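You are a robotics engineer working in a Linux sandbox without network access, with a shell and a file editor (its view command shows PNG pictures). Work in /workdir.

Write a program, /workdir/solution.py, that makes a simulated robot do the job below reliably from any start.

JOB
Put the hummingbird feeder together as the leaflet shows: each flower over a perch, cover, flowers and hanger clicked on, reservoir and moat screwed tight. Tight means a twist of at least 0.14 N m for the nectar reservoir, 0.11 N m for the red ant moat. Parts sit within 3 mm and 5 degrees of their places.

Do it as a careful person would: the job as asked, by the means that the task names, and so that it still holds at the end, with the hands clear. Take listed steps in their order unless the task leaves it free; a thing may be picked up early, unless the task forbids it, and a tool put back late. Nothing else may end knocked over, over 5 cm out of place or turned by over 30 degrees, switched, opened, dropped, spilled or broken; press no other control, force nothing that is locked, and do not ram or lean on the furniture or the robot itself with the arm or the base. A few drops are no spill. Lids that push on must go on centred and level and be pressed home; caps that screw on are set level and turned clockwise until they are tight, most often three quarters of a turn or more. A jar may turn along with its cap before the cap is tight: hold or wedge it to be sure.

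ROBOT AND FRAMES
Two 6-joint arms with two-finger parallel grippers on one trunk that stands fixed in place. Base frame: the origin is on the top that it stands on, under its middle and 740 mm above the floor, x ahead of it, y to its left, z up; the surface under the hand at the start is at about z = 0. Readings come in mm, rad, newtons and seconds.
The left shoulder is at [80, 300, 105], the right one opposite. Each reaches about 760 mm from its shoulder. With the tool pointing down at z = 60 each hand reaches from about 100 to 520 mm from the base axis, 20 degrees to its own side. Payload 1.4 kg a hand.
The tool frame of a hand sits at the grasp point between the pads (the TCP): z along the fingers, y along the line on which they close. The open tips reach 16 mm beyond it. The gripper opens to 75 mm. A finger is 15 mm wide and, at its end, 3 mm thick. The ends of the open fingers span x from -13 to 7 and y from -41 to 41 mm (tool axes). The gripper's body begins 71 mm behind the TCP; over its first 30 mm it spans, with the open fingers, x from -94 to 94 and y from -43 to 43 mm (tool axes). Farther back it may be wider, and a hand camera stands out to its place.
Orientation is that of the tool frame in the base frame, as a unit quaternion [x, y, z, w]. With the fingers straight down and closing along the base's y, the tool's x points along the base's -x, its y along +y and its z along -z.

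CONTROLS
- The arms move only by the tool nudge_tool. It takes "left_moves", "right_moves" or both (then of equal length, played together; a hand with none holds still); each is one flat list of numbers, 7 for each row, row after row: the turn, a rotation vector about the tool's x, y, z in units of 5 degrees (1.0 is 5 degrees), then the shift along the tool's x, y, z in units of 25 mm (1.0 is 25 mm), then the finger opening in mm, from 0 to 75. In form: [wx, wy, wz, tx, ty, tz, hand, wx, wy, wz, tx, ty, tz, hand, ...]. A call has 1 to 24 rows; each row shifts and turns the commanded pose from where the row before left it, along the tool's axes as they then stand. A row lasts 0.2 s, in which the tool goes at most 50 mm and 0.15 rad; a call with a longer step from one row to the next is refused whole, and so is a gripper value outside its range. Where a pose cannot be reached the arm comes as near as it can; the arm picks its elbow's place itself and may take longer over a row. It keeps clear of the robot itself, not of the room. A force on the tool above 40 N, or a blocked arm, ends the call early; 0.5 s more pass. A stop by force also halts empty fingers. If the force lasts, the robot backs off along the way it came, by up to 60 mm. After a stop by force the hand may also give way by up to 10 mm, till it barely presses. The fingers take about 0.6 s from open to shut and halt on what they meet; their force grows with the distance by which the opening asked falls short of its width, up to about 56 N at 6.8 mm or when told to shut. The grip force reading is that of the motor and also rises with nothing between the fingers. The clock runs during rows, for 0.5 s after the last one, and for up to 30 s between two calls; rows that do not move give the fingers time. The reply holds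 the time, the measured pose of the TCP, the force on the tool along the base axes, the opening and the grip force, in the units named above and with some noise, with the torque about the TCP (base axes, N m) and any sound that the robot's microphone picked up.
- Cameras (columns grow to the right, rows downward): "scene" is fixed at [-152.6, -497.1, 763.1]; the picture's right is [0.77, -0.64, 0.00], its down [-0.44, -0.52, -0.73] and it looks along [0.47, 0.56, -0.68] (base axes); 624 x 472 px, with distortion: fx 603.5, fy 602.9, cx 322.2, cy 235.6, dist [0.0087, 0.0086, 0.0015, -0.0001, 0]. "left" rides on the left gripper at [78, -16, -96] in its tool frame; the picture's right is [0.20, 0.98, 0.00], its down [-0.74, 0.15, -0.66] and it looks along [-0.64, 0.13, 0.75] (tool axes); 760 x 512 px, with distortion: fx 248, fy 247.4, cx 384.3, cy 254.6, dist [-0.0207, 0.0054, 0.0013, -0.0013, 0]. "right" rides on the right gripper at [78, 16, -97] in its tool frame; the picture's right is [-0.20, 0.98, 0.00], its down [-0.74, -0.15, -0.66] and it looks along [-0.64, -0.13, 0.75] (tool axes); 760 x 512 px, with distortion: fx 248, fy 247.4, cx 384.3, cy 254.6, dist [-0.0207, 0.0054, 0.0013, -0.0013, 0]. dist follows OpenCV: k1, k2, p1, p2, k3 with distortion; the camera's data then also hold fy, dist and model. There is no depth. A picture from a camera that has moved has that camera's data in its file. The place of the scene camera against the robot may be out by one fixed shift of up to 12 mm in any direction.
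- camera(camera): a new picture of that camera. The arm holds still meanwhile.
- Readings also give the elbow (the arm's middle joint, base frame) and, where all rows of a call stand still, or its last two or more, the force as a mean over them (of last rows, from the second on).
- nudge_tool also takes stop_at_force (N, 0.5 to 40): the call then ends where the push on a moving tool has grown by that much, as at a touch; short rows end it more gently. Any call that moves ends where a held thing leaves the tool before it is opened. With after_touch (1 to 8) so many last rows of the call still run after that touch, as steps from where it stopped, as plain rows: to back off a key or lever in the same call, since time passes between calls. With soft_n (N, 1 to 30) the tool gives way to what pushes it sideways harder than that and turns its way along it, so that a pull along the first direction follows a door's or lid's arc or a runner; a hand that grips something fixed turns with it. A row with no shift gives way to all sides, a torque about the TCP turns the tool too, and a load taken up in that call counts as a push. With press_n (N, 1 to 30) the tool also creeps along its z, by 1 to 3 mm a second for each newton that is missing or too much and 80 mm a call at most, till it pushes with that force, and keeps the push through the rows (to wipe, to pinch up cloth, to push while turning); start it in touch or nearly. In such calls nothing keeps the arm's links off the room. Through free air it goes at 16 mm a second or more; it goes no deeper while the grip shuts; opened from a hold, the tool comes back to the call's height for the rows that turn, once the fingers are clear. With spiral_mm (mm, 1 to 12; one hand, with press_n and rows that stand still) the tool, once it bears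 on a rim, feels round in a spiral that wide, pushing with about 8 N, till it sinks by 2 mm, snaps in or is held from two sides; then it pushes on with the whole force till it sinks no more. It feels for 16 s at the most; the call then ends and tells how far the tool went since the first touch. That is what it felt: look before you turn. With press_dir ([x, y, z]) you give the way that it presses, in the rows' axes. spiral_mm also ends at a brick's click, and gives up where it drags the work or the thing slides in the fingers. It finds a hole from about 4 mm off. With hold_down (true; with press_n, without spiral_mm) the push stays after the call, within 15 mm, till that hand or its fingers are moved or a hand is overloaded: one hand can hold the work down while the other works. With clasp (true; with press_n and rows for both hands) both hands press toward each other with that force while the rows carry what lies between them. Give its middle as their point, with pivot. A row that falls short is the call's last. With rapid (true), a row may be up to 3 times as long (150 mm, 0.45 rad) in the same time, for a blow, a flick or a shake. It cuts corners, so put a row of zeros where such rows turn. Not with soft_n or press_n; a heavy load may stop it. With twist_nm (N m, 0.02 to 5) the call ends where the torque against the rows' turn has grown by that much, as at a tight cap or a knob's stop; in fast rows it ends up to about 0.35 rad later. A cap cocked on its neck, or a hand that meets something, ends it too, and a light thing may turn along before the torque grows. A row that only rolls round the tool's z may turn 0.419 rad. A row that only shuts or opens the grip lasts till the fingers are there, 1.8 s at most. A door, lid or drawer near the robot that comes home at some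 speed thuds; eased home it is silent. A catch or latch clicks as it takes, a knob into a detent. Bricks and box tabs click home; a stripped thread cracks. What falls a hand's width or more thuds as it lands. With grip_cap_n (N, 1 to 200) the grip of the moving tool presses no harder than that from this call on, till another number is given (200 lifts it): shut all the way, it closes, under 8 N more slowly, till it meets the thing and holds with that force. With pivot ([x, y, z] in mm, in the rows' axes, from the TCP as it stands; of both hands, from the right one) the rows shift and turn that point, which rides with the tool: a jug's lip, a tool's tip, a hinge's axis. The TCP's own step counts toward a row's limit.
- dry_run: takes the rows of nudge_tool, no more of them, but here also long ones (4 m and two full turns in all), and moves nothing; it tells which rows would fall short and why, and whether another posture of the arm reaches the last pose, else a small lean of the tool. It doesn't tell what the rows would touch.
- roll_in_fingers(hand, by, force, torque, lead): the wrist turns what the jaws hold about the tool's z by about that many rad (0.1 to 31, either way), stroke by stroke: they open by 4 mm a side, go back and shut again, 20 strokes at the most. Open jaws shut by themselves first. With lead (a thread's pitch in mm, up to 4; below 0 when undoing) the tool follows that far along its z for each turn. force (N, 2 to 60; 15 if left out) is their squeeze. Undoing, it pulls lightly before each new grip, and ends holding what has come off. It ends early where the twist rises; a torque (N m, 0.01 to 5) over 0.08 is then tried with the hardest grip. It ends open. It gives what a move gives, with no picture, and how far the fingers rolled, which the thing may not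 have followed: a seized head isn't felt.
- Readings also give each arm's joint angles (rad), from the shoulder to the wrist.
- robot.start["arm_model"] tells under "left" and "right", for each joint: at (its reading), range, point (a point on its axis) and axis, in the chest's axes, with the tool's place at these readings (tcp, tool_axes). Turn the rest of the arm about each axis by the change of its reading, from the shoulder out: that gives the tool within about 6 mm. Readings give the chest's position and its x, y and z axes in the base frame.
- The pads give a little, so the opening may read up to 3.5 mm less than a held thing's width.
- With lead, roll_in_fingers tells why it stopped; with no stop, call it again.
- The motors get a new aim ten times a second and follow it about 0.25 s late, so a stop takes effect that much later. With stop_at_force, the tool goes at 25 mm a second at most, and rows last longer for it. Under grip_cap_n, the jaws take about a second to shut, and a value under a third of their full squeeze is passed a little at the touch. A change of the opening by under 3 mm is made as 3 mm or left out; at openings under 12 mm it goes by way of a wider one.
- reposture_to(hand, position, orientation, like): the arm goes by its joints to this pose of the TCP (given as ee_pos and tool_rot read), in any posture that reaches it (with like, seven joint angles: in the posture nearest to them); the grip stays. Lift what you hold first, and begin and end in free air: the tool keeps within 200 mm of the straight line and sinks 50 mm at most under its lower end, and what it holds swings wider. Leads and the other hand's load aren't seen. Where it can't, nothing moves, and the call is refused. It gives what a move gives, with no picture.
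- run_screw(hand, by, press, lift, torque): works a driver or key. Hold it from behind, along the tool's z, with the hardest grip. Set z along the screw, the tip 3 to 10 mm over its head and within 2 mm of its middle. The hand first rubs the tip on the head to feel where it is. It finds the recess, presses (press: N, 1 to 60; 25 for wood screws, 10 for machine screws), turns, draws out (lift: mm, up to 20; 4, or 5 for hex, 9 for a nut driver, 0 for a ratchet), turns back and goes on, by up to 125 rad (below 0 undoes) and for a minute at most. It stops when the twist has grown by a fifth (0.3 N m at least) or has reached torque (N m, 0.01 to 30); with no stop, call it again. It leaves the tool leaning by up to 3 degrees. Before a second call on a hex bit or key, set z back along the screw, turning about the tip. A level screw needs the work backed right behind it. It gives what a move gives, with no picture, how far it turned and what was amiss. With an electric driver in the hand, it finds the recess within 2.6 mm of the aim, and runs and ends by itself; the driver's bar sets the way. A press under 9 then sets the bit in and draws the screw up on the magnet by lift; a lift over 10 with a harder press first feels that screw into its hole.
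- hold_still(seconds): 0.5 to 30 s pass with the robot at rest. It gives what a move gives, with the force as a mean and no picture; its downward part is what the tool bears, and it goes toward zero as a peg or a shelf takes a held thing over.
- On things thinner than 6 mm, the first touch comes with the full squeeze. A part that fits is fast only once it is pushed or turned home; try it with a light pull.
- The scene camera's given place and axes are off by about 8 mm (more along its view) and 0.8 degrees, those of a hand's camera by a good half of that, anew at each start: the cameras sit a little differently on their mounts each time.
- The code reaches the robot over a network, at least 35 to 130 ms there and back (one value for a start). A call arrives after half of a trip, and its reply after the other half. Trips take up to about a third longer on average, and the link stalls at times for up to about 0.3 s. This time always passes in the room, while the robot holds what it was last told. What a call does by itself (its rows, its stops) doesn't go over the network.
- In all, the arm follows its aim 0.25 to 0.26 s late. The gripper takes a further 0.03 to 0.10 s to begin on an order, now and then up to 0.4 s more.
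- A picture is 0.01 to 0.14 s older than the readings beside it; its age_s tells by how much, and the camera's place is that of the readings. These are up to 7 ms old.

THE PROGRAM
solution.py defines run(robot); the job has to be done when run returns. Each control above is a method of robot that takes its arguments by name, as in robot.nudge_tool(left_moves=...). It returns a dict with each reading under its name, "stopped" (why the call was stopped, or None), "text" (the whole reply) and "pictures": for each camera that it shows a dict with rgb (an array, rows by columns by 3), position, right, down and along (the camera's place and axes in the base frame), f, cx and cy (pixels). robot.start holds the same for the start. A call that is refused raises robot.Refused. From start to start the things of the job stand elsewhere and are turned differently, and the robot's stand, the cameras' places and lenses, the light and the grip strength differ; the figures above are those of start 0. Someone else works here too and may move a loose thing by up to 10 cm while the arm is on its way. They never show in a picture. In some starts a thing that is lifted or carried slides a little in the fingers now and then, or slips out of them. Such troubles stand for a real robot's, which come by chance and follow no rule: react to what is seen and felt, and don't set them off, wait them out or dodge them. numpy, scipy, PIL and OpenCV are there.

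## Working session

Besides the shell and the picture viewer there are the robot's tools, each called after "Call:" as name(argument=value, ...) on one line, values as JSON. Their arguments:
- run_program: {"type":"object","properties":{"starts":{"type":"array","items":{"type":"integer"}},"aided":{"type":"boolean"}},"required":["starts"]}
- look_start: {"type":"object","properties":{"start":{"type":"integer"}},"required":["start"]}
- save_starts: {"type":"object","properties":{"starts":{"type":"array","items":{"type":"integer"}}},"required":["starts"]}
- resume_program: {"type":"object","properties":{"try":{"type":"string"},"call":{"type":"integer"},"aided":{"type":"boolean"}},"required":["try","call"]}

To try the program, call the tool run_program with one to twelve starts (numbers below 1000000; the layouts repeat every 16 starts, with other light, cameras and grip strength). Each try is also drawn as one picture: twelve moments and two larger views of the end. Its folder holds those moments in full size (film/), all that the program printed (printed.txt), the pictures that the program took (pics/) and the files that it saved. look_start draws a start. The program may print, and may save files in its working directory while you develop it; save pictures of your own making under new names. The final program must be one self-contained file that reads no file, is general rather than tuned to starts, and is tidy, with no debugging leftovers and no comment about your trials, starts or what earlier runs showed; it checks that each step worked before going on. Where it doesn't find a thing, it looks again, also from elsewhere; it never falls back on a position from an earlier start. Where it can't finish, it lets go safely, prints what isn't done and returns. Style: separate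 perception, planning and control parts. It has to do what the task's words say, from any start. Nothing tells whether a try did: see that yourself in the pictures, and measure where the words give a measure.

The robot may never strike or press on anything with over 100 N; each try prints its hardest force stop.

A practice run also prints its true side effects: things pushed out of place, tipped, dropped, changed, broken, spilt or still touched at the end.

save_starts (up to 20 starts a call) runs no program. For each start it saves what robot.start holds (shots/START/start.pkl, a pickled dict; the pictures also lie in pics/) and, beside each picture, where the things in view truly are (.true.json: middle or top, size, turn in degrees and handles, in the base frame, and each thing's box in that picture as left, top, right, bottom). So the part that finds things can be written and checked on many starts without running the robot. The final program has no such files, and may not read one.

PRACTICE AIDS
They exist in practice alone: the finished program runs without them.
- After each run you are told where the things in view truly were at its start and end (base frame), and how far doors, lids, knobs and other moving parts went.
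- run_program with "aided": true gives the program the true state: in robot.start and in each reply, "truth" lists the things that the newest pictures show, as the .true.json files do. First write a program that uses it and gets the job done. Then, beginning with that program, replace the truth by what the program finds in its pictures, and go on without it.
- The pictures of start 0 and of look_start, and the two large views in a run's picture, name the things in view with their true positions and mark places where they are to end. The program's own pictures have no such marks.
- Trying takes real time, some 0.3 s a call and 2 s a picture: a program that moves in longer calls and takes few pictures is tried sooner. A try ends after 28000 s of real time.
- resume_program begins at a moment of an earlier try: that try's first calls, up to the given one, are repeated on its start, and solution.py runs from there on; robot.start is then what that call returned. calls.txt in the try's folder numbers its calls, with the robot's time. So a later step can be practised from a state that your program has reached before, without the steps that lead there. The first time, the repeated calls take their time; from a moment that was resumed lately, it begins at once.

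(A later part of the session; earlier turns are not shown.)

View /tmp/sc0.png

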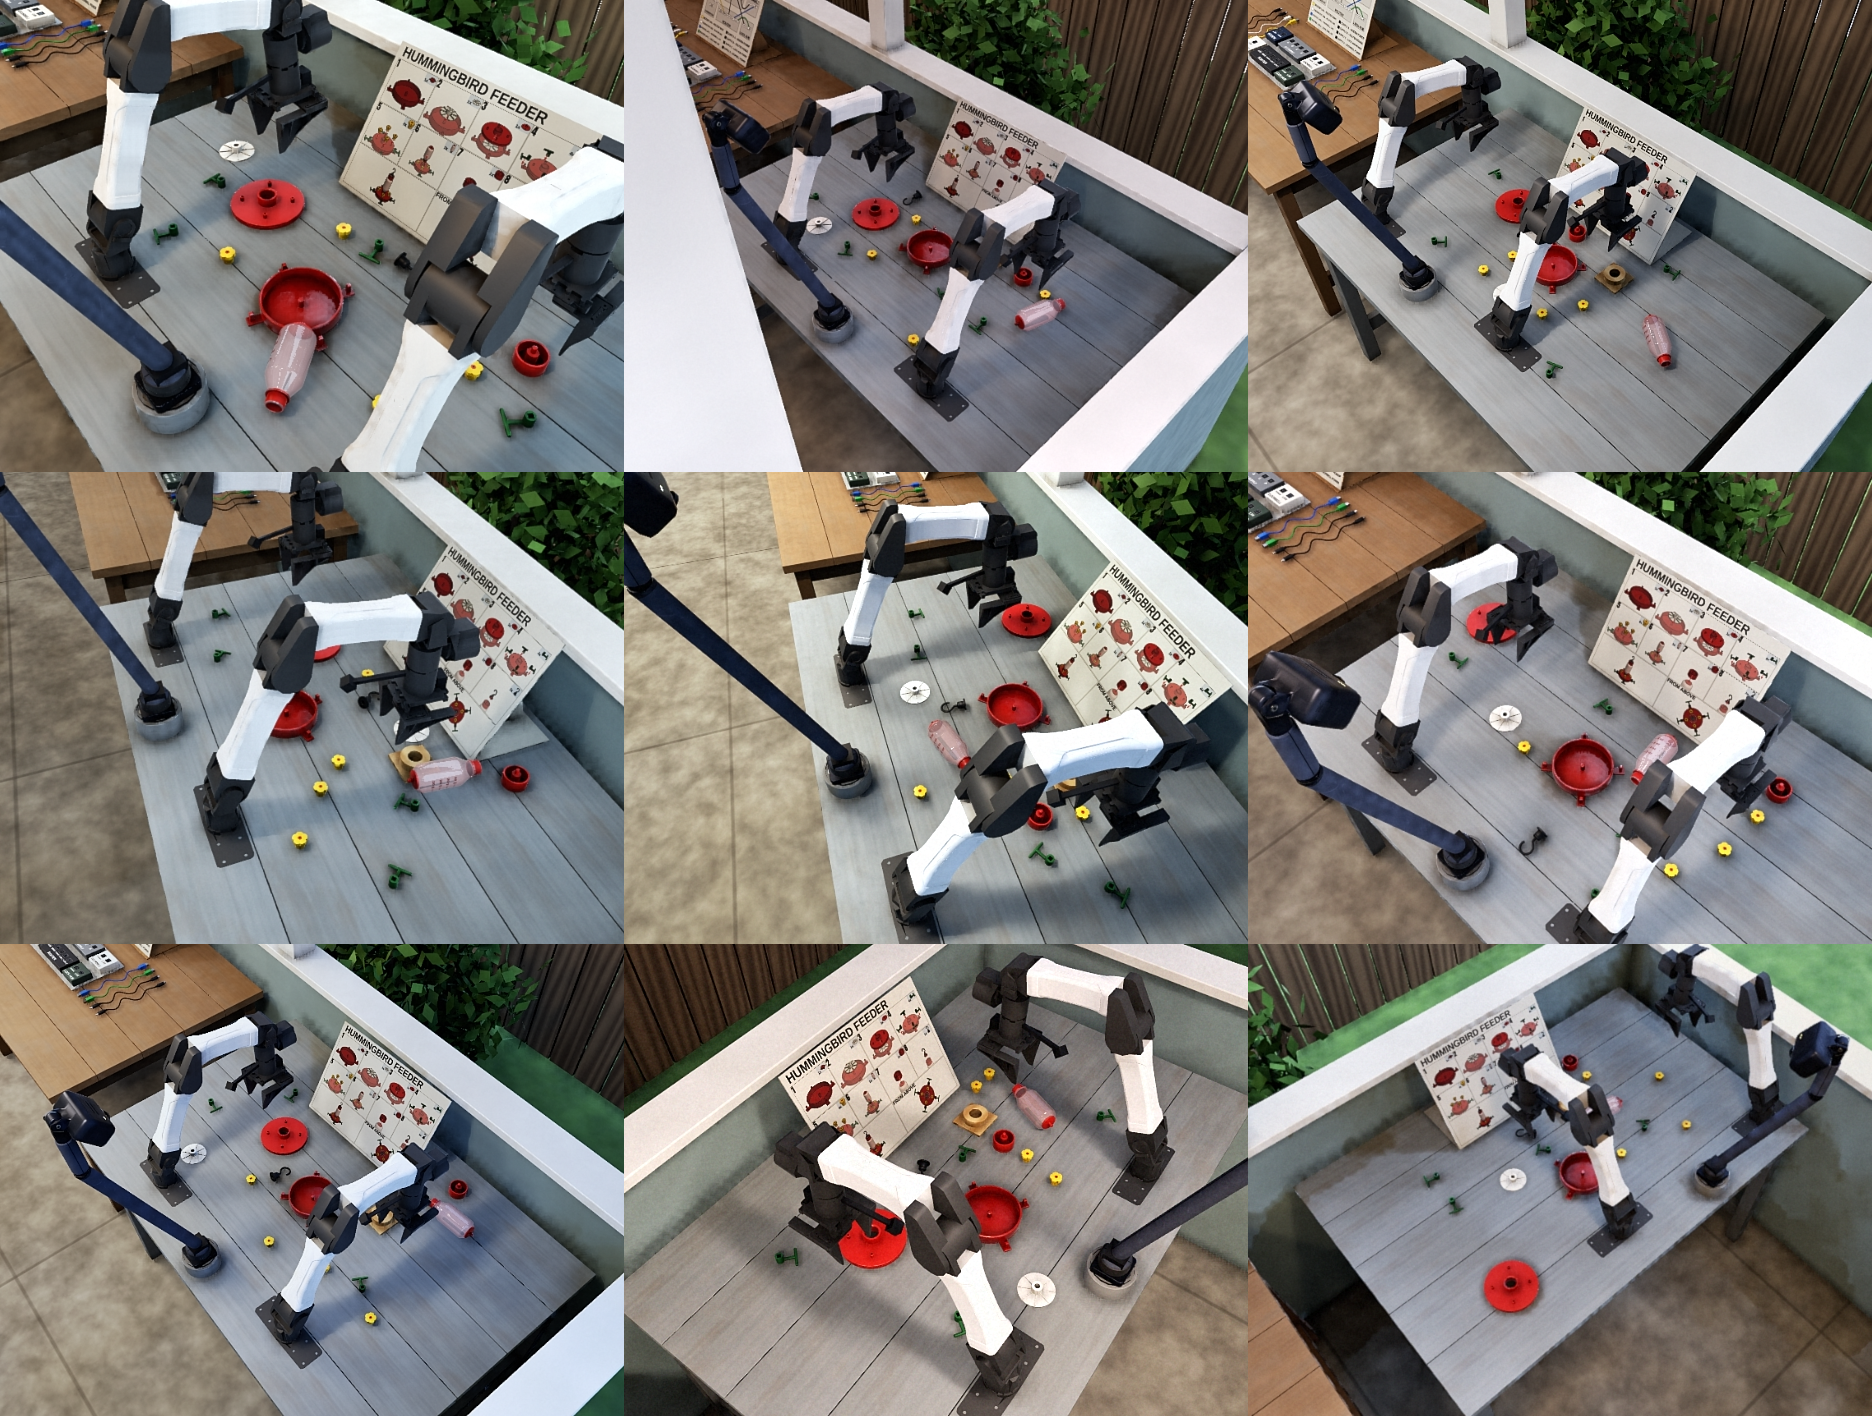

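View /tmp/sc1.png

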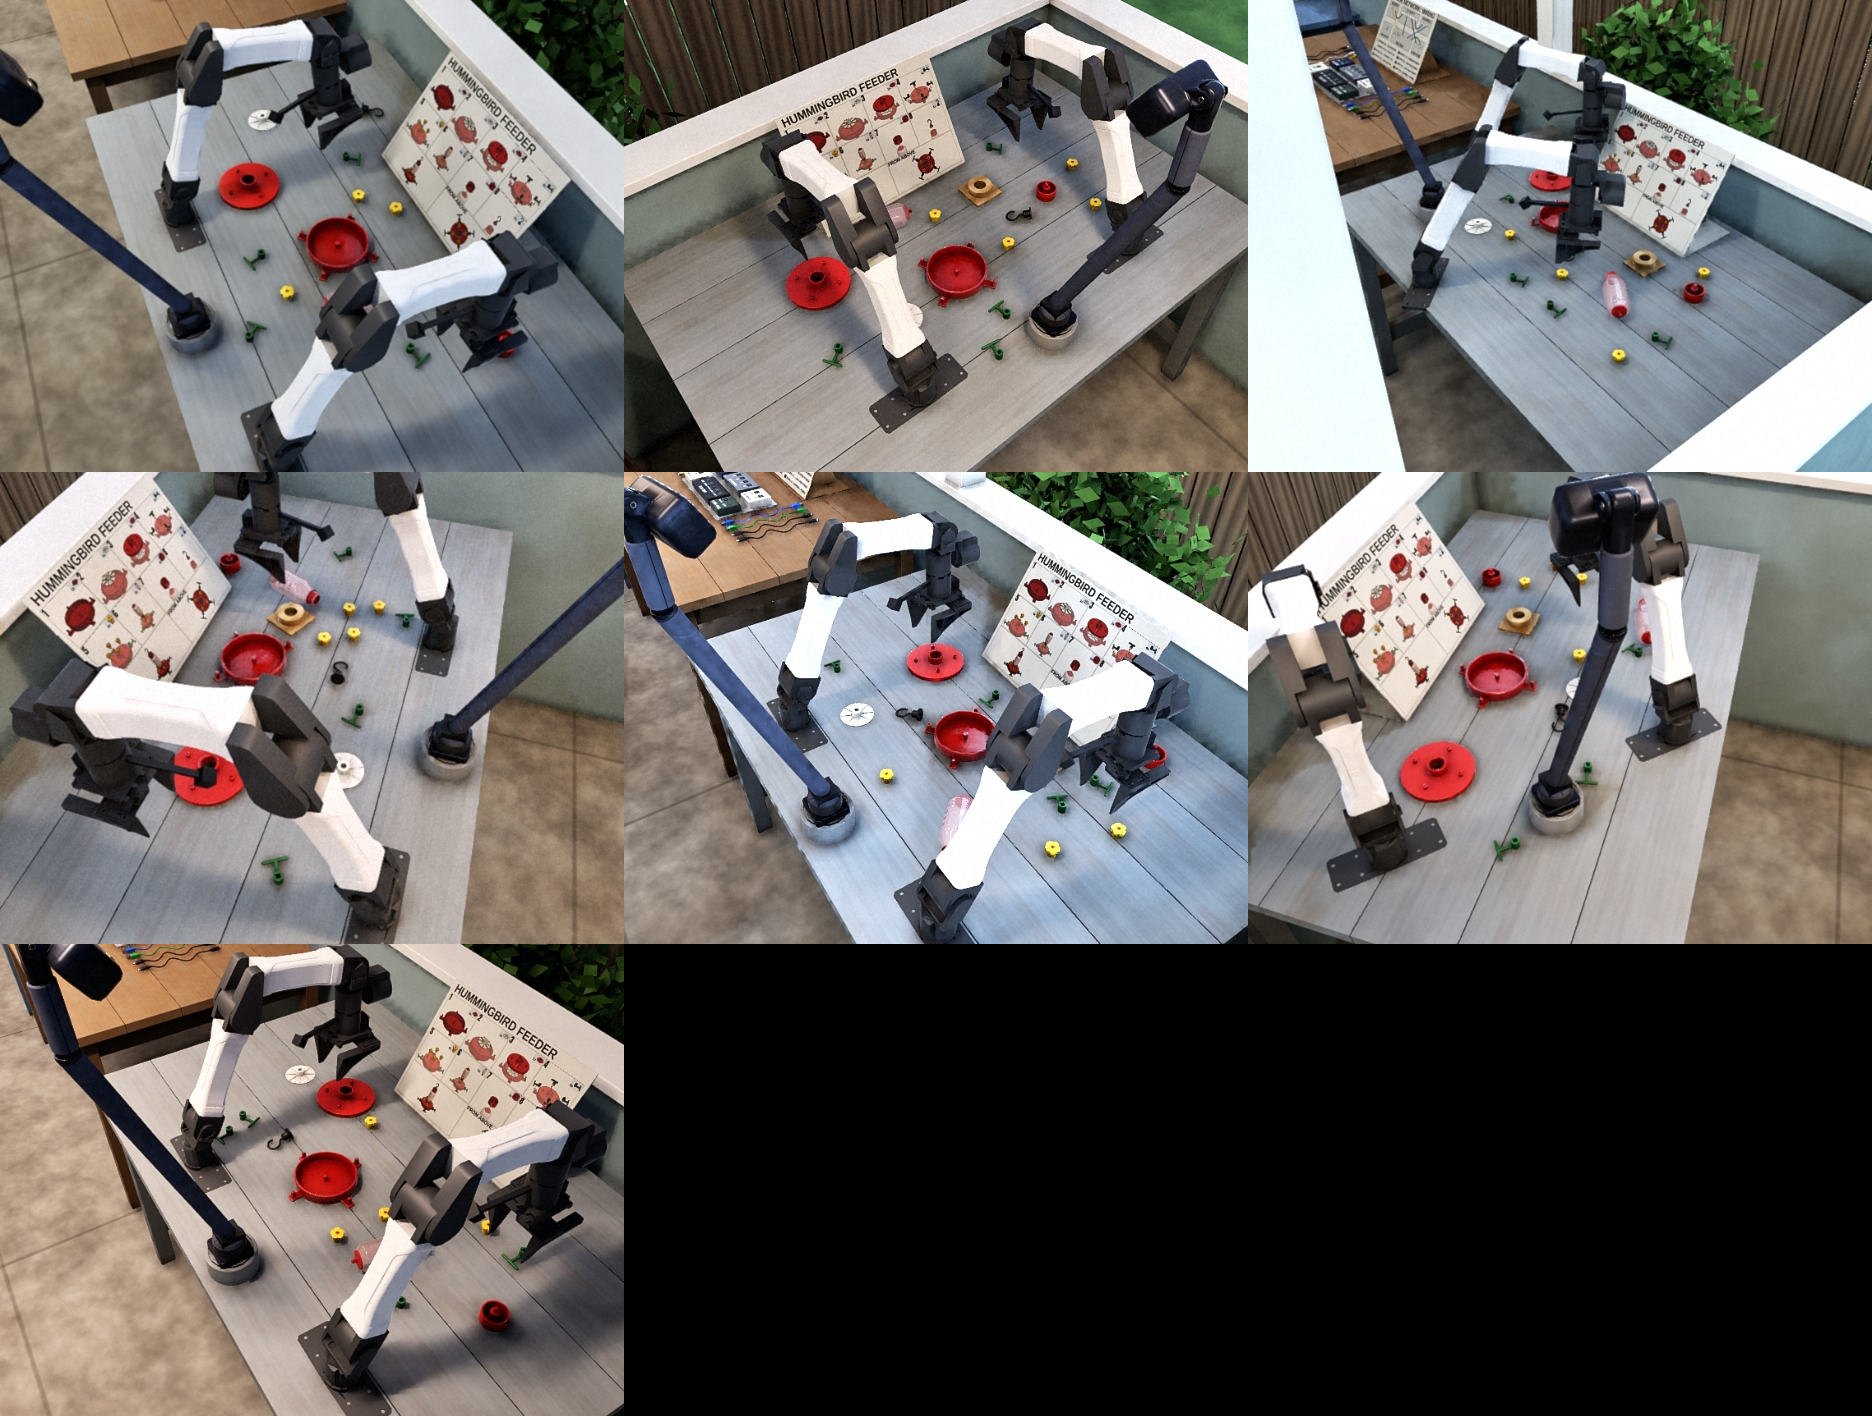

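```bash
cd /workdir; python3 -c "import matplotlib; print(matplotlib.__version__)"; pip list 2>/dev/null | head -50; which gcc g++ cc; cat > map.py <<'E'
import json,numpy as np,cv2
col={'feeder basin':(0,0,150),'white baffle ring':(160,160,160),'green perch':(0,140,0),'feeder cover':(0,0,255),'yellow flower port':(0,200,220),'nectar reservoir':(180,150,255),'red ant moat':(50,0,200),'hanger':(0,0,0),'drying block':(80,160,200),'leaflet':(200,100,0)}
S=0.3
W=np.full((4*300,4*480,3),255,np.uint8)
for s in range(16):
    im=np.full((300,480,3),255,np.uint8)
    P=lambda x,y:(int(240-y*S),int(270-x*S))
    t=json.load(open(f'shots/{s}/pics/000_scene.true.json'))
    for sy in(300,-300):
        cv2.circle(im,P(60,sy),int(35*S),(0,0,0),1); cv2.circle(im,P(60,sy),int(520*S),(220,220,220),1)
    cv2.circle(im,P(0,0),int(45*S),(0,0,0),1)
    for x in t['things']:
        c=x['centre'];n=x['name'];a=np.radians(x['yaw'])
        if n in('leaflet','drying block'):
            R=np.array([[np.cos(a),-np.sin(a)],[np.sin(a),np.cos(a)]])
            pts=[P(*(np.array(c[:2])+R@np.array([i*x['size'][0]/2,j*x['size'][1]/2]))) for i,j in((1,1),(1,-1),(-1,-1),(-1,1))]
            cv2.polylines(im,[np.array(pts)],True,col[n],2)
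        else:
            r=x['size'][0]/2
            if n in('nectar reservoir','hanger'): cv2.circle(im,P(*c[:2]),int(x['size'][2]/2*S),col[n],1)
            cv2.circle(im,P(*c[:2]),int(r*S),col[n],-1)
    cv2.putText(im,str(s),(5,20),0,0.7,(0,0,0),2);cv2.rectangle(im,(0,0),(479,299),(0,0,0),1)
    W[300*(s//4):300*(s//4+1),480*(s%4):480*(s%4+1)]=im
cv2.imwrite('/tmp/map.png',W)
E
python3 map.py
```

```text
Traceback (most recent call last):
  File "<string>", line 1, in <module>
    import matplotlib; print(matplotlib.__version__)
    ^^^^^^^^^^^^^^^^^
ModuleNotFoundError: No module named 'matplotlib'
which: no gcc in (/usr/local/sbin:/usr/local/bin:/usr/sbin:/usr/bin:/sbin:/bin)
which: no g++ in (/usr/local/sbin:/usr/local/bin:/usr/sbin:/usr/bin:/sbin:/bin)
which: no cc in (/usr/local/sbin:/usr/local/bin:/usr/sbin:/usr/bin:/sbin:/bin)
```

View /tmp/map.png

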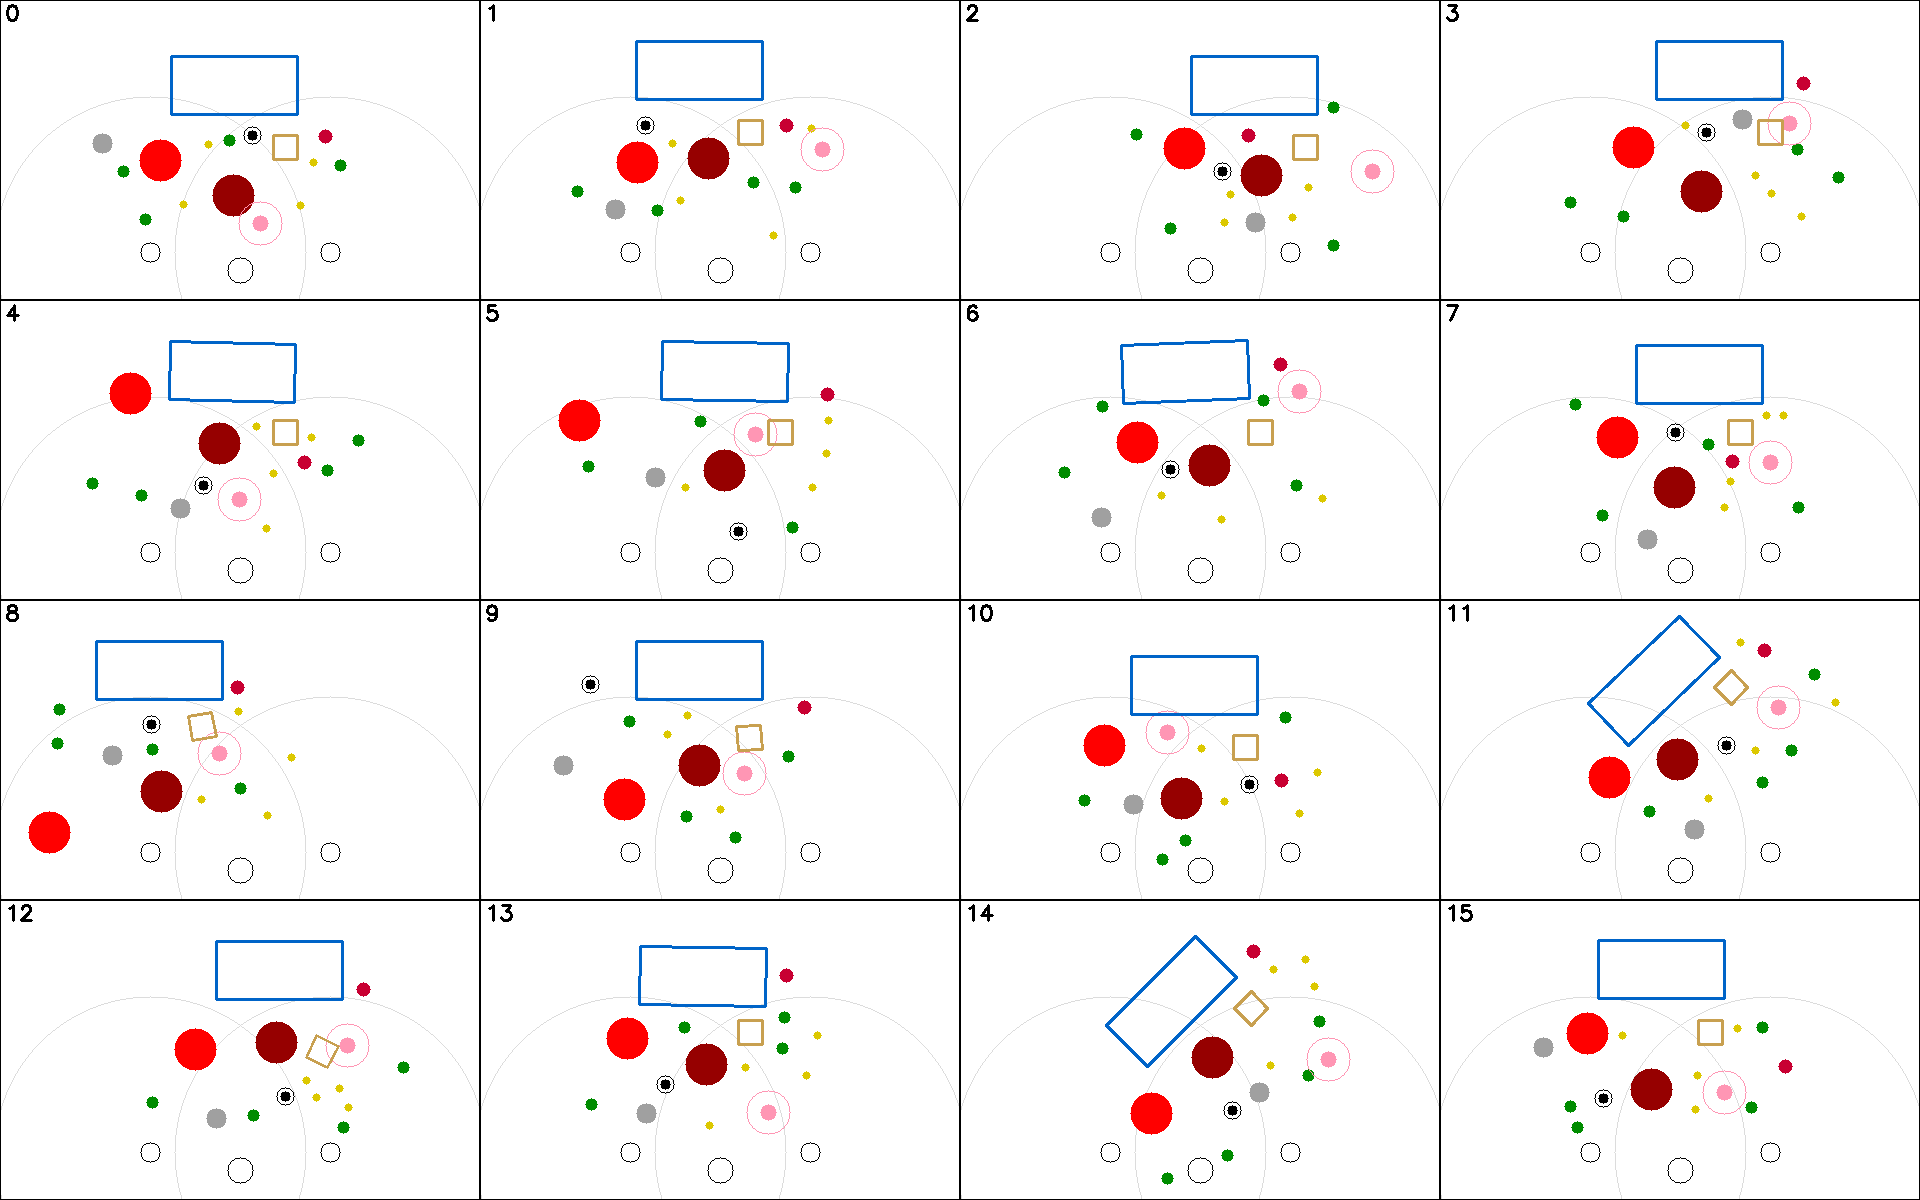

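```bash
mkdir -p /workdir/dev; cd /workdir; cat > dev/base0.py <<'E'
import numpy as np, pickle, time, os
from scipy.spatial.transform import Rotation as Rot
def rv(v): return Rot.from_rotvec(v).as_matrix()
def logR(R): return Rot.from_matrix(R).as_rotvec()
DOWN=np.diag([-1.,1,-1])
def down(yaw=0,pitch=0): return rv([0,0,np.radians(yaw)])@rv([0,-np.radians(pitch),0])@DOWN
LOG=[]
class Arm:
    def __init__(s,robot,side):
        s.r=robot;s.side=side;s.grip=75;s.upd(robot.start);s.cp=s.p.copy();s.cR=s.R.copy()
    def upd(s,d):
        s.d=d;s.p=np.array(d[s.side+'_ee_pos']);s.R=Rot.from_quat(d[s.side+'_tool_rot']).as_matrix()
    def go(s,p,R,grip=None,step=30,astep=0.12,show=True,**kw):
        p=np.array(p,float)
        if grip is not None: s.grip=grip
        w=logR(s.cR.T@R);n=int(max(1,np.ceil(np.linalg.norm(p-s.cp)/step),np.ceil(np.linalg.norm(w)/astep)))
        rows=[];Rc=s.cR
        for i in range(n):
            rows.append(list(w/n/np.radians(5))+list(Rc.T@(p-s.cp)/n/25)+[s.grip]);Rc=Rc@rv(w/n)
        for i in range(0,n,24):
            d=s.r.nudge_tool(**{s.side+'_moves':[float(x) for r in rows[i:i+24] for x in r]},**kw);s.upd(d)
        s.cp=p;s.cR=R
        if show: print(s.side,'cmd',p.round(1),'err',(s.p-p).round(1),np.degrees(logR(s.R@R.T)).round(1),'F',d[s.side+'_wrist_force'],'stop',d['stopped'],list(d['pictures']))
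        return d
    def pic(s,tag=''):
        d=s.r.camera(camera=s.side);LOG.append((tag,s.side,d));return d
def dump():
    pickle.dump(LOG,open('log.pkl','wb'))
E
cat dev/base0.py > solution.py; cat >> solution.py <<'E'
def run(robot):
    print(os.getcwd(), [m for m in dir(robot) if not m.startswith('_')])
    print(robot.start['truth'])
    L=Arm(robot,'left');R=Arm(robot,'right')
    d=R.go([400,-297,230],down(0));print(d['text']);print({k:v for k,v in d.items() if k not in('text','pictures')})
    d=R.pic('a');print(d['text']);print(list(d))
    for y,z,yaw in((-110,200,15),(-110,120,15),(0,120,30),(0,200,30)):
        R.go([500,y,z],down(yaw,70));R.pic('leaf')
    R.go([400,-297,230],down(0))
    for y,z,yaw in((150,200,-15),(150,120,-15)):
        L.go([500,y,z],down(yaw,70));L.pic('leaf')
    d=robot.dry_run(left_moves=[0,0,0,0,0,20,75]);print(d)
    dump()
E
```

```text
(no output)
```

Call:
run_program(starts=[0], aided=true)

```text
start 0: the program ran to its end; ended at 16 s after 16 calls; force stops 1, the hardest at 40 N; side effects: none; picture: runs/003_start0/film.png
truly, at the start (base frame, mm): feeder basin middle [250.0, 21.0, 13.0], turned -64.0 degrees; white baffle ring middle [422.0, 457.0, 9.0], turned -120.0 degrees; green perch middle [169.0, 316.0, 10.0], turned 160.0 degrees; green perch middle [328.0, 389.0, 10.0], turned 97.0 degrees; green perch middle [349.0, -336.0, 10.0], turned 141.0 degrees; green perch middle [431.0, 35.0, 10.0], turned -166.0 degrees; feeder cover middle [364.0, 266.0, 15.0], turned -87.0 degrees; yellow flower port middle [219.0, 187.0, 11.0], turned -86.0 degrees; yellow flower port middle [216.0, -201.0, 11.0], turned -122.0 degrees; yellow flower port middle [419.0, 105.0, 11.0], turned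 -137.0 degrees; yellow flower port middle [360.0, -244.0, 11.0], turned -26.0 degrees; nectar reservoir middle [155.0, -69.0, 29.0], turned -58.0 degrees; red ant moat middle [445.0, -286.0, 20.0], turned -120.0 degrees; hanger middle [447.0, -42.0, 8.0], turned 2.0 degrees; drying block middle [410.0, -150.0, 13.0], turned -90.0 degrees; leaflet middle [614.0, 20.0, 133.0], turned -90.0 degrees
truly, at the end (base frame, mm): feeder basin middle [250.0, 21.0, 13.0], turned -64.0 degrees; white baffle ring middle [422.0, 457.0, 9.0], turned -120.0 degrees; green perch middle [169.0, 316.0, 10.0], turned 160.0 degrees; green perch middle [328.0, 389.0, 10.0], turned 97.0 degrees; green perch middle [349.0, -336.0, 10.0], turned 141.0 degrees; green perch middle [431.0, 35.0, 10.0], turned -166.0 degrees; feeder cover middle [364.0, 266.0, 15.0], turned -87.0 degrees; yellow flower port middle [219.0, 187.0, 11.0], turned -86.0 degrees; yellow flower port middle [419.0, 105.0, 11.0], turned -137.0 degrees; yellow flower port middle [360.0, -244.0, 11.0], turned -26.0 degrees; nectar reservoir middle [155.0, -69.0, 29.0], turned -58.0 degrees; red ant moat middle [445.0, -286.0, 20.0], turned -120.0 degrees; hanger middle [447.0, -42.0, 8.0], turned 2.0 degrees; leaflet middle [614.0, 20.0, 133.0], turned -90.0 degrees; drying block middle [440.0, -119.0, 13.0], turned -93.0 degrees
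3  2.  -0.4] F [0.4, 0.5, 1.4] stop None []
{'stopped': None, 'text': 'left hand would fall short: row 1 (row 1: the arm is stretched; short by 204.0 mm and 0.0 rad; no clear posture reaches the last pose from here)', 'left hand would fall short': 'row 1 (row 1: the arm is stretched; short by 204.0 mm and 0.0 rad; no clear posture reaches the last pose from here)', 'truth': [{'name': 'feeder basin', 'centre': [250.0, 21.0, 13.0], 'size': [144.0, 144.0, 26.0], 'yaw': -64.0, 'tilt': 0, 'foot_top_z': [0.0, 26.0]}, {'name': 'white baffle ring', 'centre': [422.0, 457.0, 9.0], 'size': [70.0, 70.0, 18.0], 'yaw': -120.0, 'tilt': 0, 'foot_top_z': [0.0, 18.0]}, {'name': 'green perch', 'centre': [169.0, 316.0, 10.0], 'size': [43.0, 44.0, 19.0], 'yaw': 160.0, 'tilt': 0, 'foot_top_z': [0.0, 19.0]}, {'name': 'green perch', 'centre': [328.0, 389.0, 10.0], 'size': [43.0, 44.0, 19.0], 'yaw': 97.0, 'tilt': 0, 'foot_top_z': [0.0, 19.0]}, {'name': 'green perch', 'centre': [349.0, -336.0, 10.0], 'size': [43.0, 44.0, 19.0], 'yaw': 141.0, 'tilt': 0, 'foot_top_z': [0.0, 19.0]}, {'name': 'green perch', 'centre': [431.0, 35.0, 10.0], 'size': [43.0, 44.0, 19.0], 'yaw': -166.0, 'tilt': 0, 'foot_top_z': [0.0, 19.0]}, {'name': 'feeder cover', 'centre': [364.0, 266.0, 15.0], 'size': [141.0, 141.0, 29.0], 'yaw': -87.0, 'tilt': 0, 'foot_top_z': [0.0, 29.0]}, {'name': 'yellow flower port', 'centre': [219.0, 187.0, 11.0], 'size': [28.0, 28.0, 22.0], 'yaw': -86.0, 'tilt': 0, 'foot_top_z': [0.0, 22.0]}, {'name': 'yellow flower port', 'centre': [216.0, -201.0, 11.0], 'size': [28.0, 28.0, 22.0], 'yaw': -122.0, 'tilt': 0, 'foot_top_z': [0.0, 22.0]}, {'name': 'yellow flower port', 'centre': [419.0, 105.0, 11.0], 'size': [28.0, 28.0, 22.0], 'yaw': -137.0, 'tilt': 0, 'foot_top_z': [0.0, 22.0]}, {'name': 'yellow flower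 port', 'centre': [360.0, -244.0, 11.0], 'size': [28.0, 28.0, 22.0], 'yaw': -26.0, 'tilt': 0, 'foot_top_z': [0.0, 22.0]}, {'name': 'nectar reservoir', 'centre': [155.0, -69.0, 29.0], 'size': [58.0, 58.0, 149.0], 'yaw': -58.0, 'tilt': 89, 'foot_top_z': [-5.0, 63.0]}, {'name': 'red ant moat', 'centre': [445.0, -286.0, 20.0], 'size': [48.0, 48.0, 40.0], 'yaw': -120.0, 'tilt': 0, 'foot_top_z': [0.0, 40.0]}, {'name': 'hanger', 'centre': [447.0, -42.0, 8.0], 'size': [34.0, 28.0, 63.0], 'yaw': 2.0, 'tilt': 101, 'foot_top_z': [-12.0, 28.0]}, {'name': 'leaflet', 'centre': [614.0, 20.0, 133.0], 'size': [420.0, 193.0, 265.0], 'yaw': -90.0, 'tilt': 0, 'foot_top_z': [0.0, 265.0]}], 'pictures': {}}
```

```bash
cd /workdir; ls -R runs/003_start0; cut -c1-900 runs/003_start0/printed.txt | head -80; cat runs/003_start0/calls.txt | cut -c1-200
```

```text
runs/003_start0:
calls.txt
film
film.png
log.pkl
pics
printed.txt
solution.py

runs/003_start0/film:
00_0s.png
01_0s.png
02_5s.png
03_5s.png
04_5s.png
05_5s.png
06_11s.png
07_11s.png
08_11s.png
09_11s.png
10_16s.png
11_16s.png

runs/003_start0/pics:
000_left.json
000_left.png
000_right.json
000_right.png
000_scene.json
000_scene.png
002_right.json
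002_right.png
004_right.json
004_right.png
007_right.json
007_right.png
009_right.json
009_right.png
011_right.json
011_right.png
015_left.json
015_left.png
017_left.json
017_left.png
/workdir/runs/003_start0 ['Refused', 'start']
[{'name': 'feeder basin', 'centre': [250.0, 21.0, 13.0], 'size': [144.0, 144.0, 26.0], 'yaw': -64.0, 'tilt': 0, 'foot_top_z': [0.0, 26.0]}, {'name': 'white baffle ring', 'centre': [422.0, 457.0, 9.0], 'size': [70.0, 70.0, 18.0], 'yaw': -120.0, 'tilt': 0, 'foot_top_z': [0.0, 18.0]}, {'name': 'green perch', 'centre': [169.0, 316.0, 10.0], 'size': [43.0, 44.0, 19.0], 'yaw': 160.0, 'tilt': 0, 'foot_top_z': [0.0, 19.0]}, {'name': 'green perch', 'centre': [328.0, 389.0, 10.0], 'size': [43.0, 44.0, 19.0], 'yaw': 97.0, 'tilt': 0, 'foot_top_z': [0.0, 19.0]}, {'name': 'green perch', 'centre': [349.0, -336.0, 10.0], 'size': [43.0, 44.0, 19.0], 'yaw': 141.0, 'tilt': 0, 'foot_top_z': [0.0, 19.0]}, {'name': 'green perch', 'centre': [431.0, 35.0, 10.0], 'size': [43.0, 44.0, 19.0], 'yaw': -166.0, 'tilt': 0, 'foot_top_z': [0.0, 19.0]}, {'name': 'feeder cover', 'centre': [364.0, 266.0, 15.0], 'size': [141
right cmd [ 400. -297.  230.] err [ -0.4   0.5 -74.8] [ 0.5 -0.9 -0.6] F [-4.2, -0.5, -2.3] stop None []
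clock: 1.0
left_ee_pos: [400.2, 296.5, 130.8]
left_tool_rot: [-0.004, 1.0, -0.004, 0.005]
left_wrist_force: [-0.1, 0.7, 0.0]
left_wrist_torque: [0.0, 0.05, 0.0]
left_grip_width: 75.0
left_grasp_force: 0.0
left_joint angles: [0.005, 0.433, 0.0, 1.271, 1.428, 1.562, 0.012]
left_elbow: [191.0, 298.9, 344.8]
right_ee_pos: [399.6, -296.5, 155.2]
right_tool_rot: [0.005, 1.0, 0.004, 0.008]
right_wrist_force: [-4.2, -0.5, -2.3]
right_wrist_torque: [-0.02, -0.01, 0.02]
right_grip_width: 75.0
right_grasp_force: 0.0
right_joint angles: [0.003, 0.442, 0.0, 1.159, 1.524, 1.562, 0.014]
right_elbow: [193.1, -300.0, 344.0]
right hand out of reach, approached as far as the arm can: row 2 (row 2: joint 4 at its end (1 is at the shoulder); short by 25.0 mm and 0.0 rad)
right joints allow a turn about the tool's z of: [2.094, -2.094]
chest position: [-0.1, -0.0, 105.0]
chest axes: [[1.0, 0.0, 0.0], [0.0, 1.0, 0.0], [0.0, 0.0, 1.0]]
{'stopped': None, 'clock': 1.0, 'left_ee_pos': [400.2, 296.5, 130.8], 'left_tool_rot': [-0.004, 1.0, -0.004, 0.005], 'left_wrist_force': [-0.1, 0.7, 0.0], 'left_wrist_torque': [0.0, 0.05, 0.0], 'left_grip_width': 75.0, 'left_grasp_force': 0.0, 'left_joint angles': [0.005, 0.433, 0.0, 1.271, 1.428, 1.562, 0.012], 'left_elbow': [191.0, 298.9, 344.8], 'right_ee_pos': [399.6, -296.5, 155.2], 'right_tool_rot': [0.005, 1.0, 0.004, 0.008], 'right_wrist_force': [-4.2, -0.5, -2.3], 'right_wrist_torque': [-0.02, -0.01, 0.02], 'right_grip_width': 75.0, 'right_grasp_force': 0.0, 'right_joint angles': [0.003, 0.442, 0.0, 1.159, 1.524, 1.562, 0.014], 'right_elbow': [193.1, -300.0, 344.0], 'right hand out of reach, approached as far as the arm can': 'row 2 (row 2: joint 4 at its end (1 is at the shoulder); short by 25.0 mm and 0.0 rad)', "right joints allow a turn about the tool's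 z of": [2.094, -2.094
taken
['stopped', 'text', 'taken', 'truth', 'pictures']
right cmd [ 500. -110.  200.] err [ -5.    1.8 -76.6] [0.6 1.1 0.1] F [-0.5, 0.9, 1.6] stop None []
right cmd [ 500. -110.  120.] err [  4.9   4.8 -57.1] [ 1.8 -2.5 -0.3] F [-3.7, -1.9, 14.7] stop None []
right cmd [500.   0. 120.] err [ 10.2 -43.1 -56. ] [-4.  -4.7 -5.9] F [-0.5, 1.0, 4.0] stop stopped in row 4 (right hand): the force on the tool passed its limit at 40 N (the readings are from after the stop); the commanded pose is now the measured one []
right cmd [500.   0. 200.] err [  9.  -37.3 -51.9] [-3.  -5.7 -5.7] F [0.0, -0.7, -1.3] stop None []
right cmd [ 400. -297.  230.] err [-22.7 -23.8 -49.7] [-3.6 -6.  -7.1] F [-2.4, 0.4, -1.7] stop None []
left cmd [500. 150. 200.] err [-7.7 -0.5 -8.3] [ 0.2  2.7 -0.6] F [1.7, -0.8, 1.1] stop None []
left cmd [500. 150. 120.] err [-6.2 -1.2 -6.6] [ 0.3  2.  -0.4] F [0.4, 0.5, 1.4] stop None []
{'stopped': None, 'text': 'left hand would fall short: row 1 (row 1: the arm is stretched; short by 204.0 mm and 0.0 rad; no clear posture reaches the last pose from here)', 'left hand would fall short': 'row 1 (row 1: the arm is stretched; short by 204.0 mm and 0.0 rad; no clear posture reaches the last pose from here)', 'truth': [{'name': 'feeder basin', 'centre': [250.0, 21.0, 13.0], 'size': [144.0, 144.0, 26.0], 'yaw': -64.0, 'tilt': 0, 'foot_top_z': [0.0, 26.0]}, {'name': 'white baffle ring', 'centre': [422.0, 457.0, 9.0], 'size': [70.0, 70.0, 18.0], 'yaw': -120.0, 'tilt': 0, 'foot_top_z': [0.0, 18.0]}, {'name': 'green perch', 'centre': [169.0, 316.0, 10.0], 'size': [43.0, 44.0, 19.0], 'yaw': 160.0, 'tilt': 0, 'foot_top_z': [0.0, 19.0]}, {'name': 'green perch', 'centre': [328.0, 389.0, 10.0], 'size': [43.0, 44.0, 19.0], 'yaw': 97.0, 'tilt': 0, 'foot_top_z':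 [0.0, 19.0]}, {'name': 'g
1 1.0 s nudge_tool
2 1.1 s camera
3 4.0 s nudge_tool
4 4.1 s camera
5 5.3 s nudge_tool
6 5.4 s camera
7 7.0 s nudge_tool
8 7.0 s camera
9 8.3 s nudge_tool
10 8.4 s camera
11 11.2 s nudge_tool
12 14.0 s nudge_tool
13 14.1 s camera
14 15.3 s nudge_tool
15 15.4 s camera
16 15.5 s dry_run
```

View /workdir/runs/003_start0/film.png

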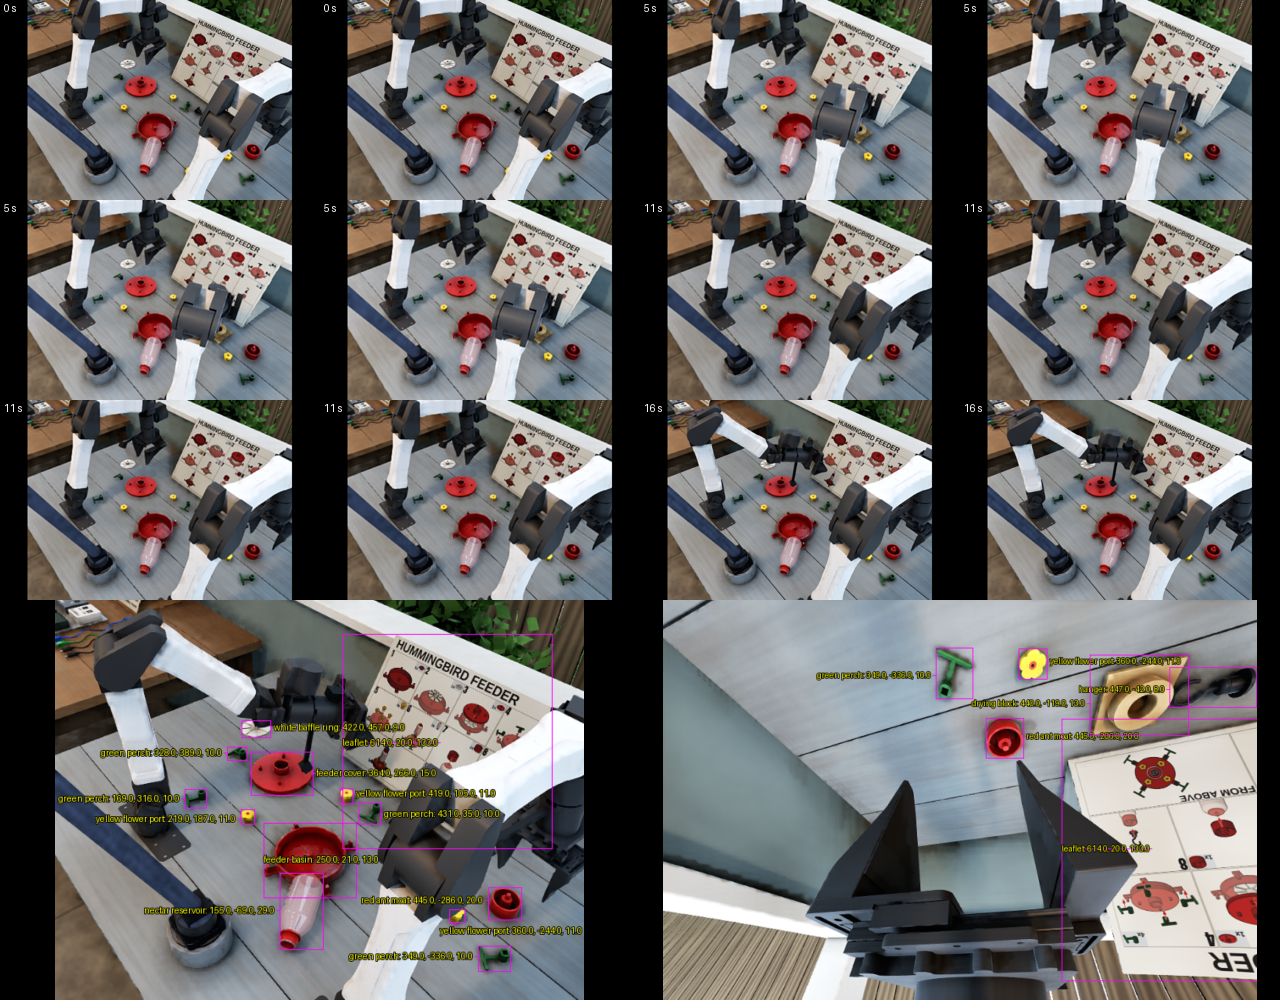

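```bash
cd /workdir; python3 -c "
from PIL import Image
W=Image.new('RGB',(1520,1536))
for i,n in enumerate(['004_right','007_right','009_right','011_right','015_left','017_left']):
    W.paste(Image.open(f'runs/003_start0/pics/{n}.png').rotate(180),(760*(i%2),512*(i//2)))
W.save('/tmp/a.png')"
```

```text
(no output)
```

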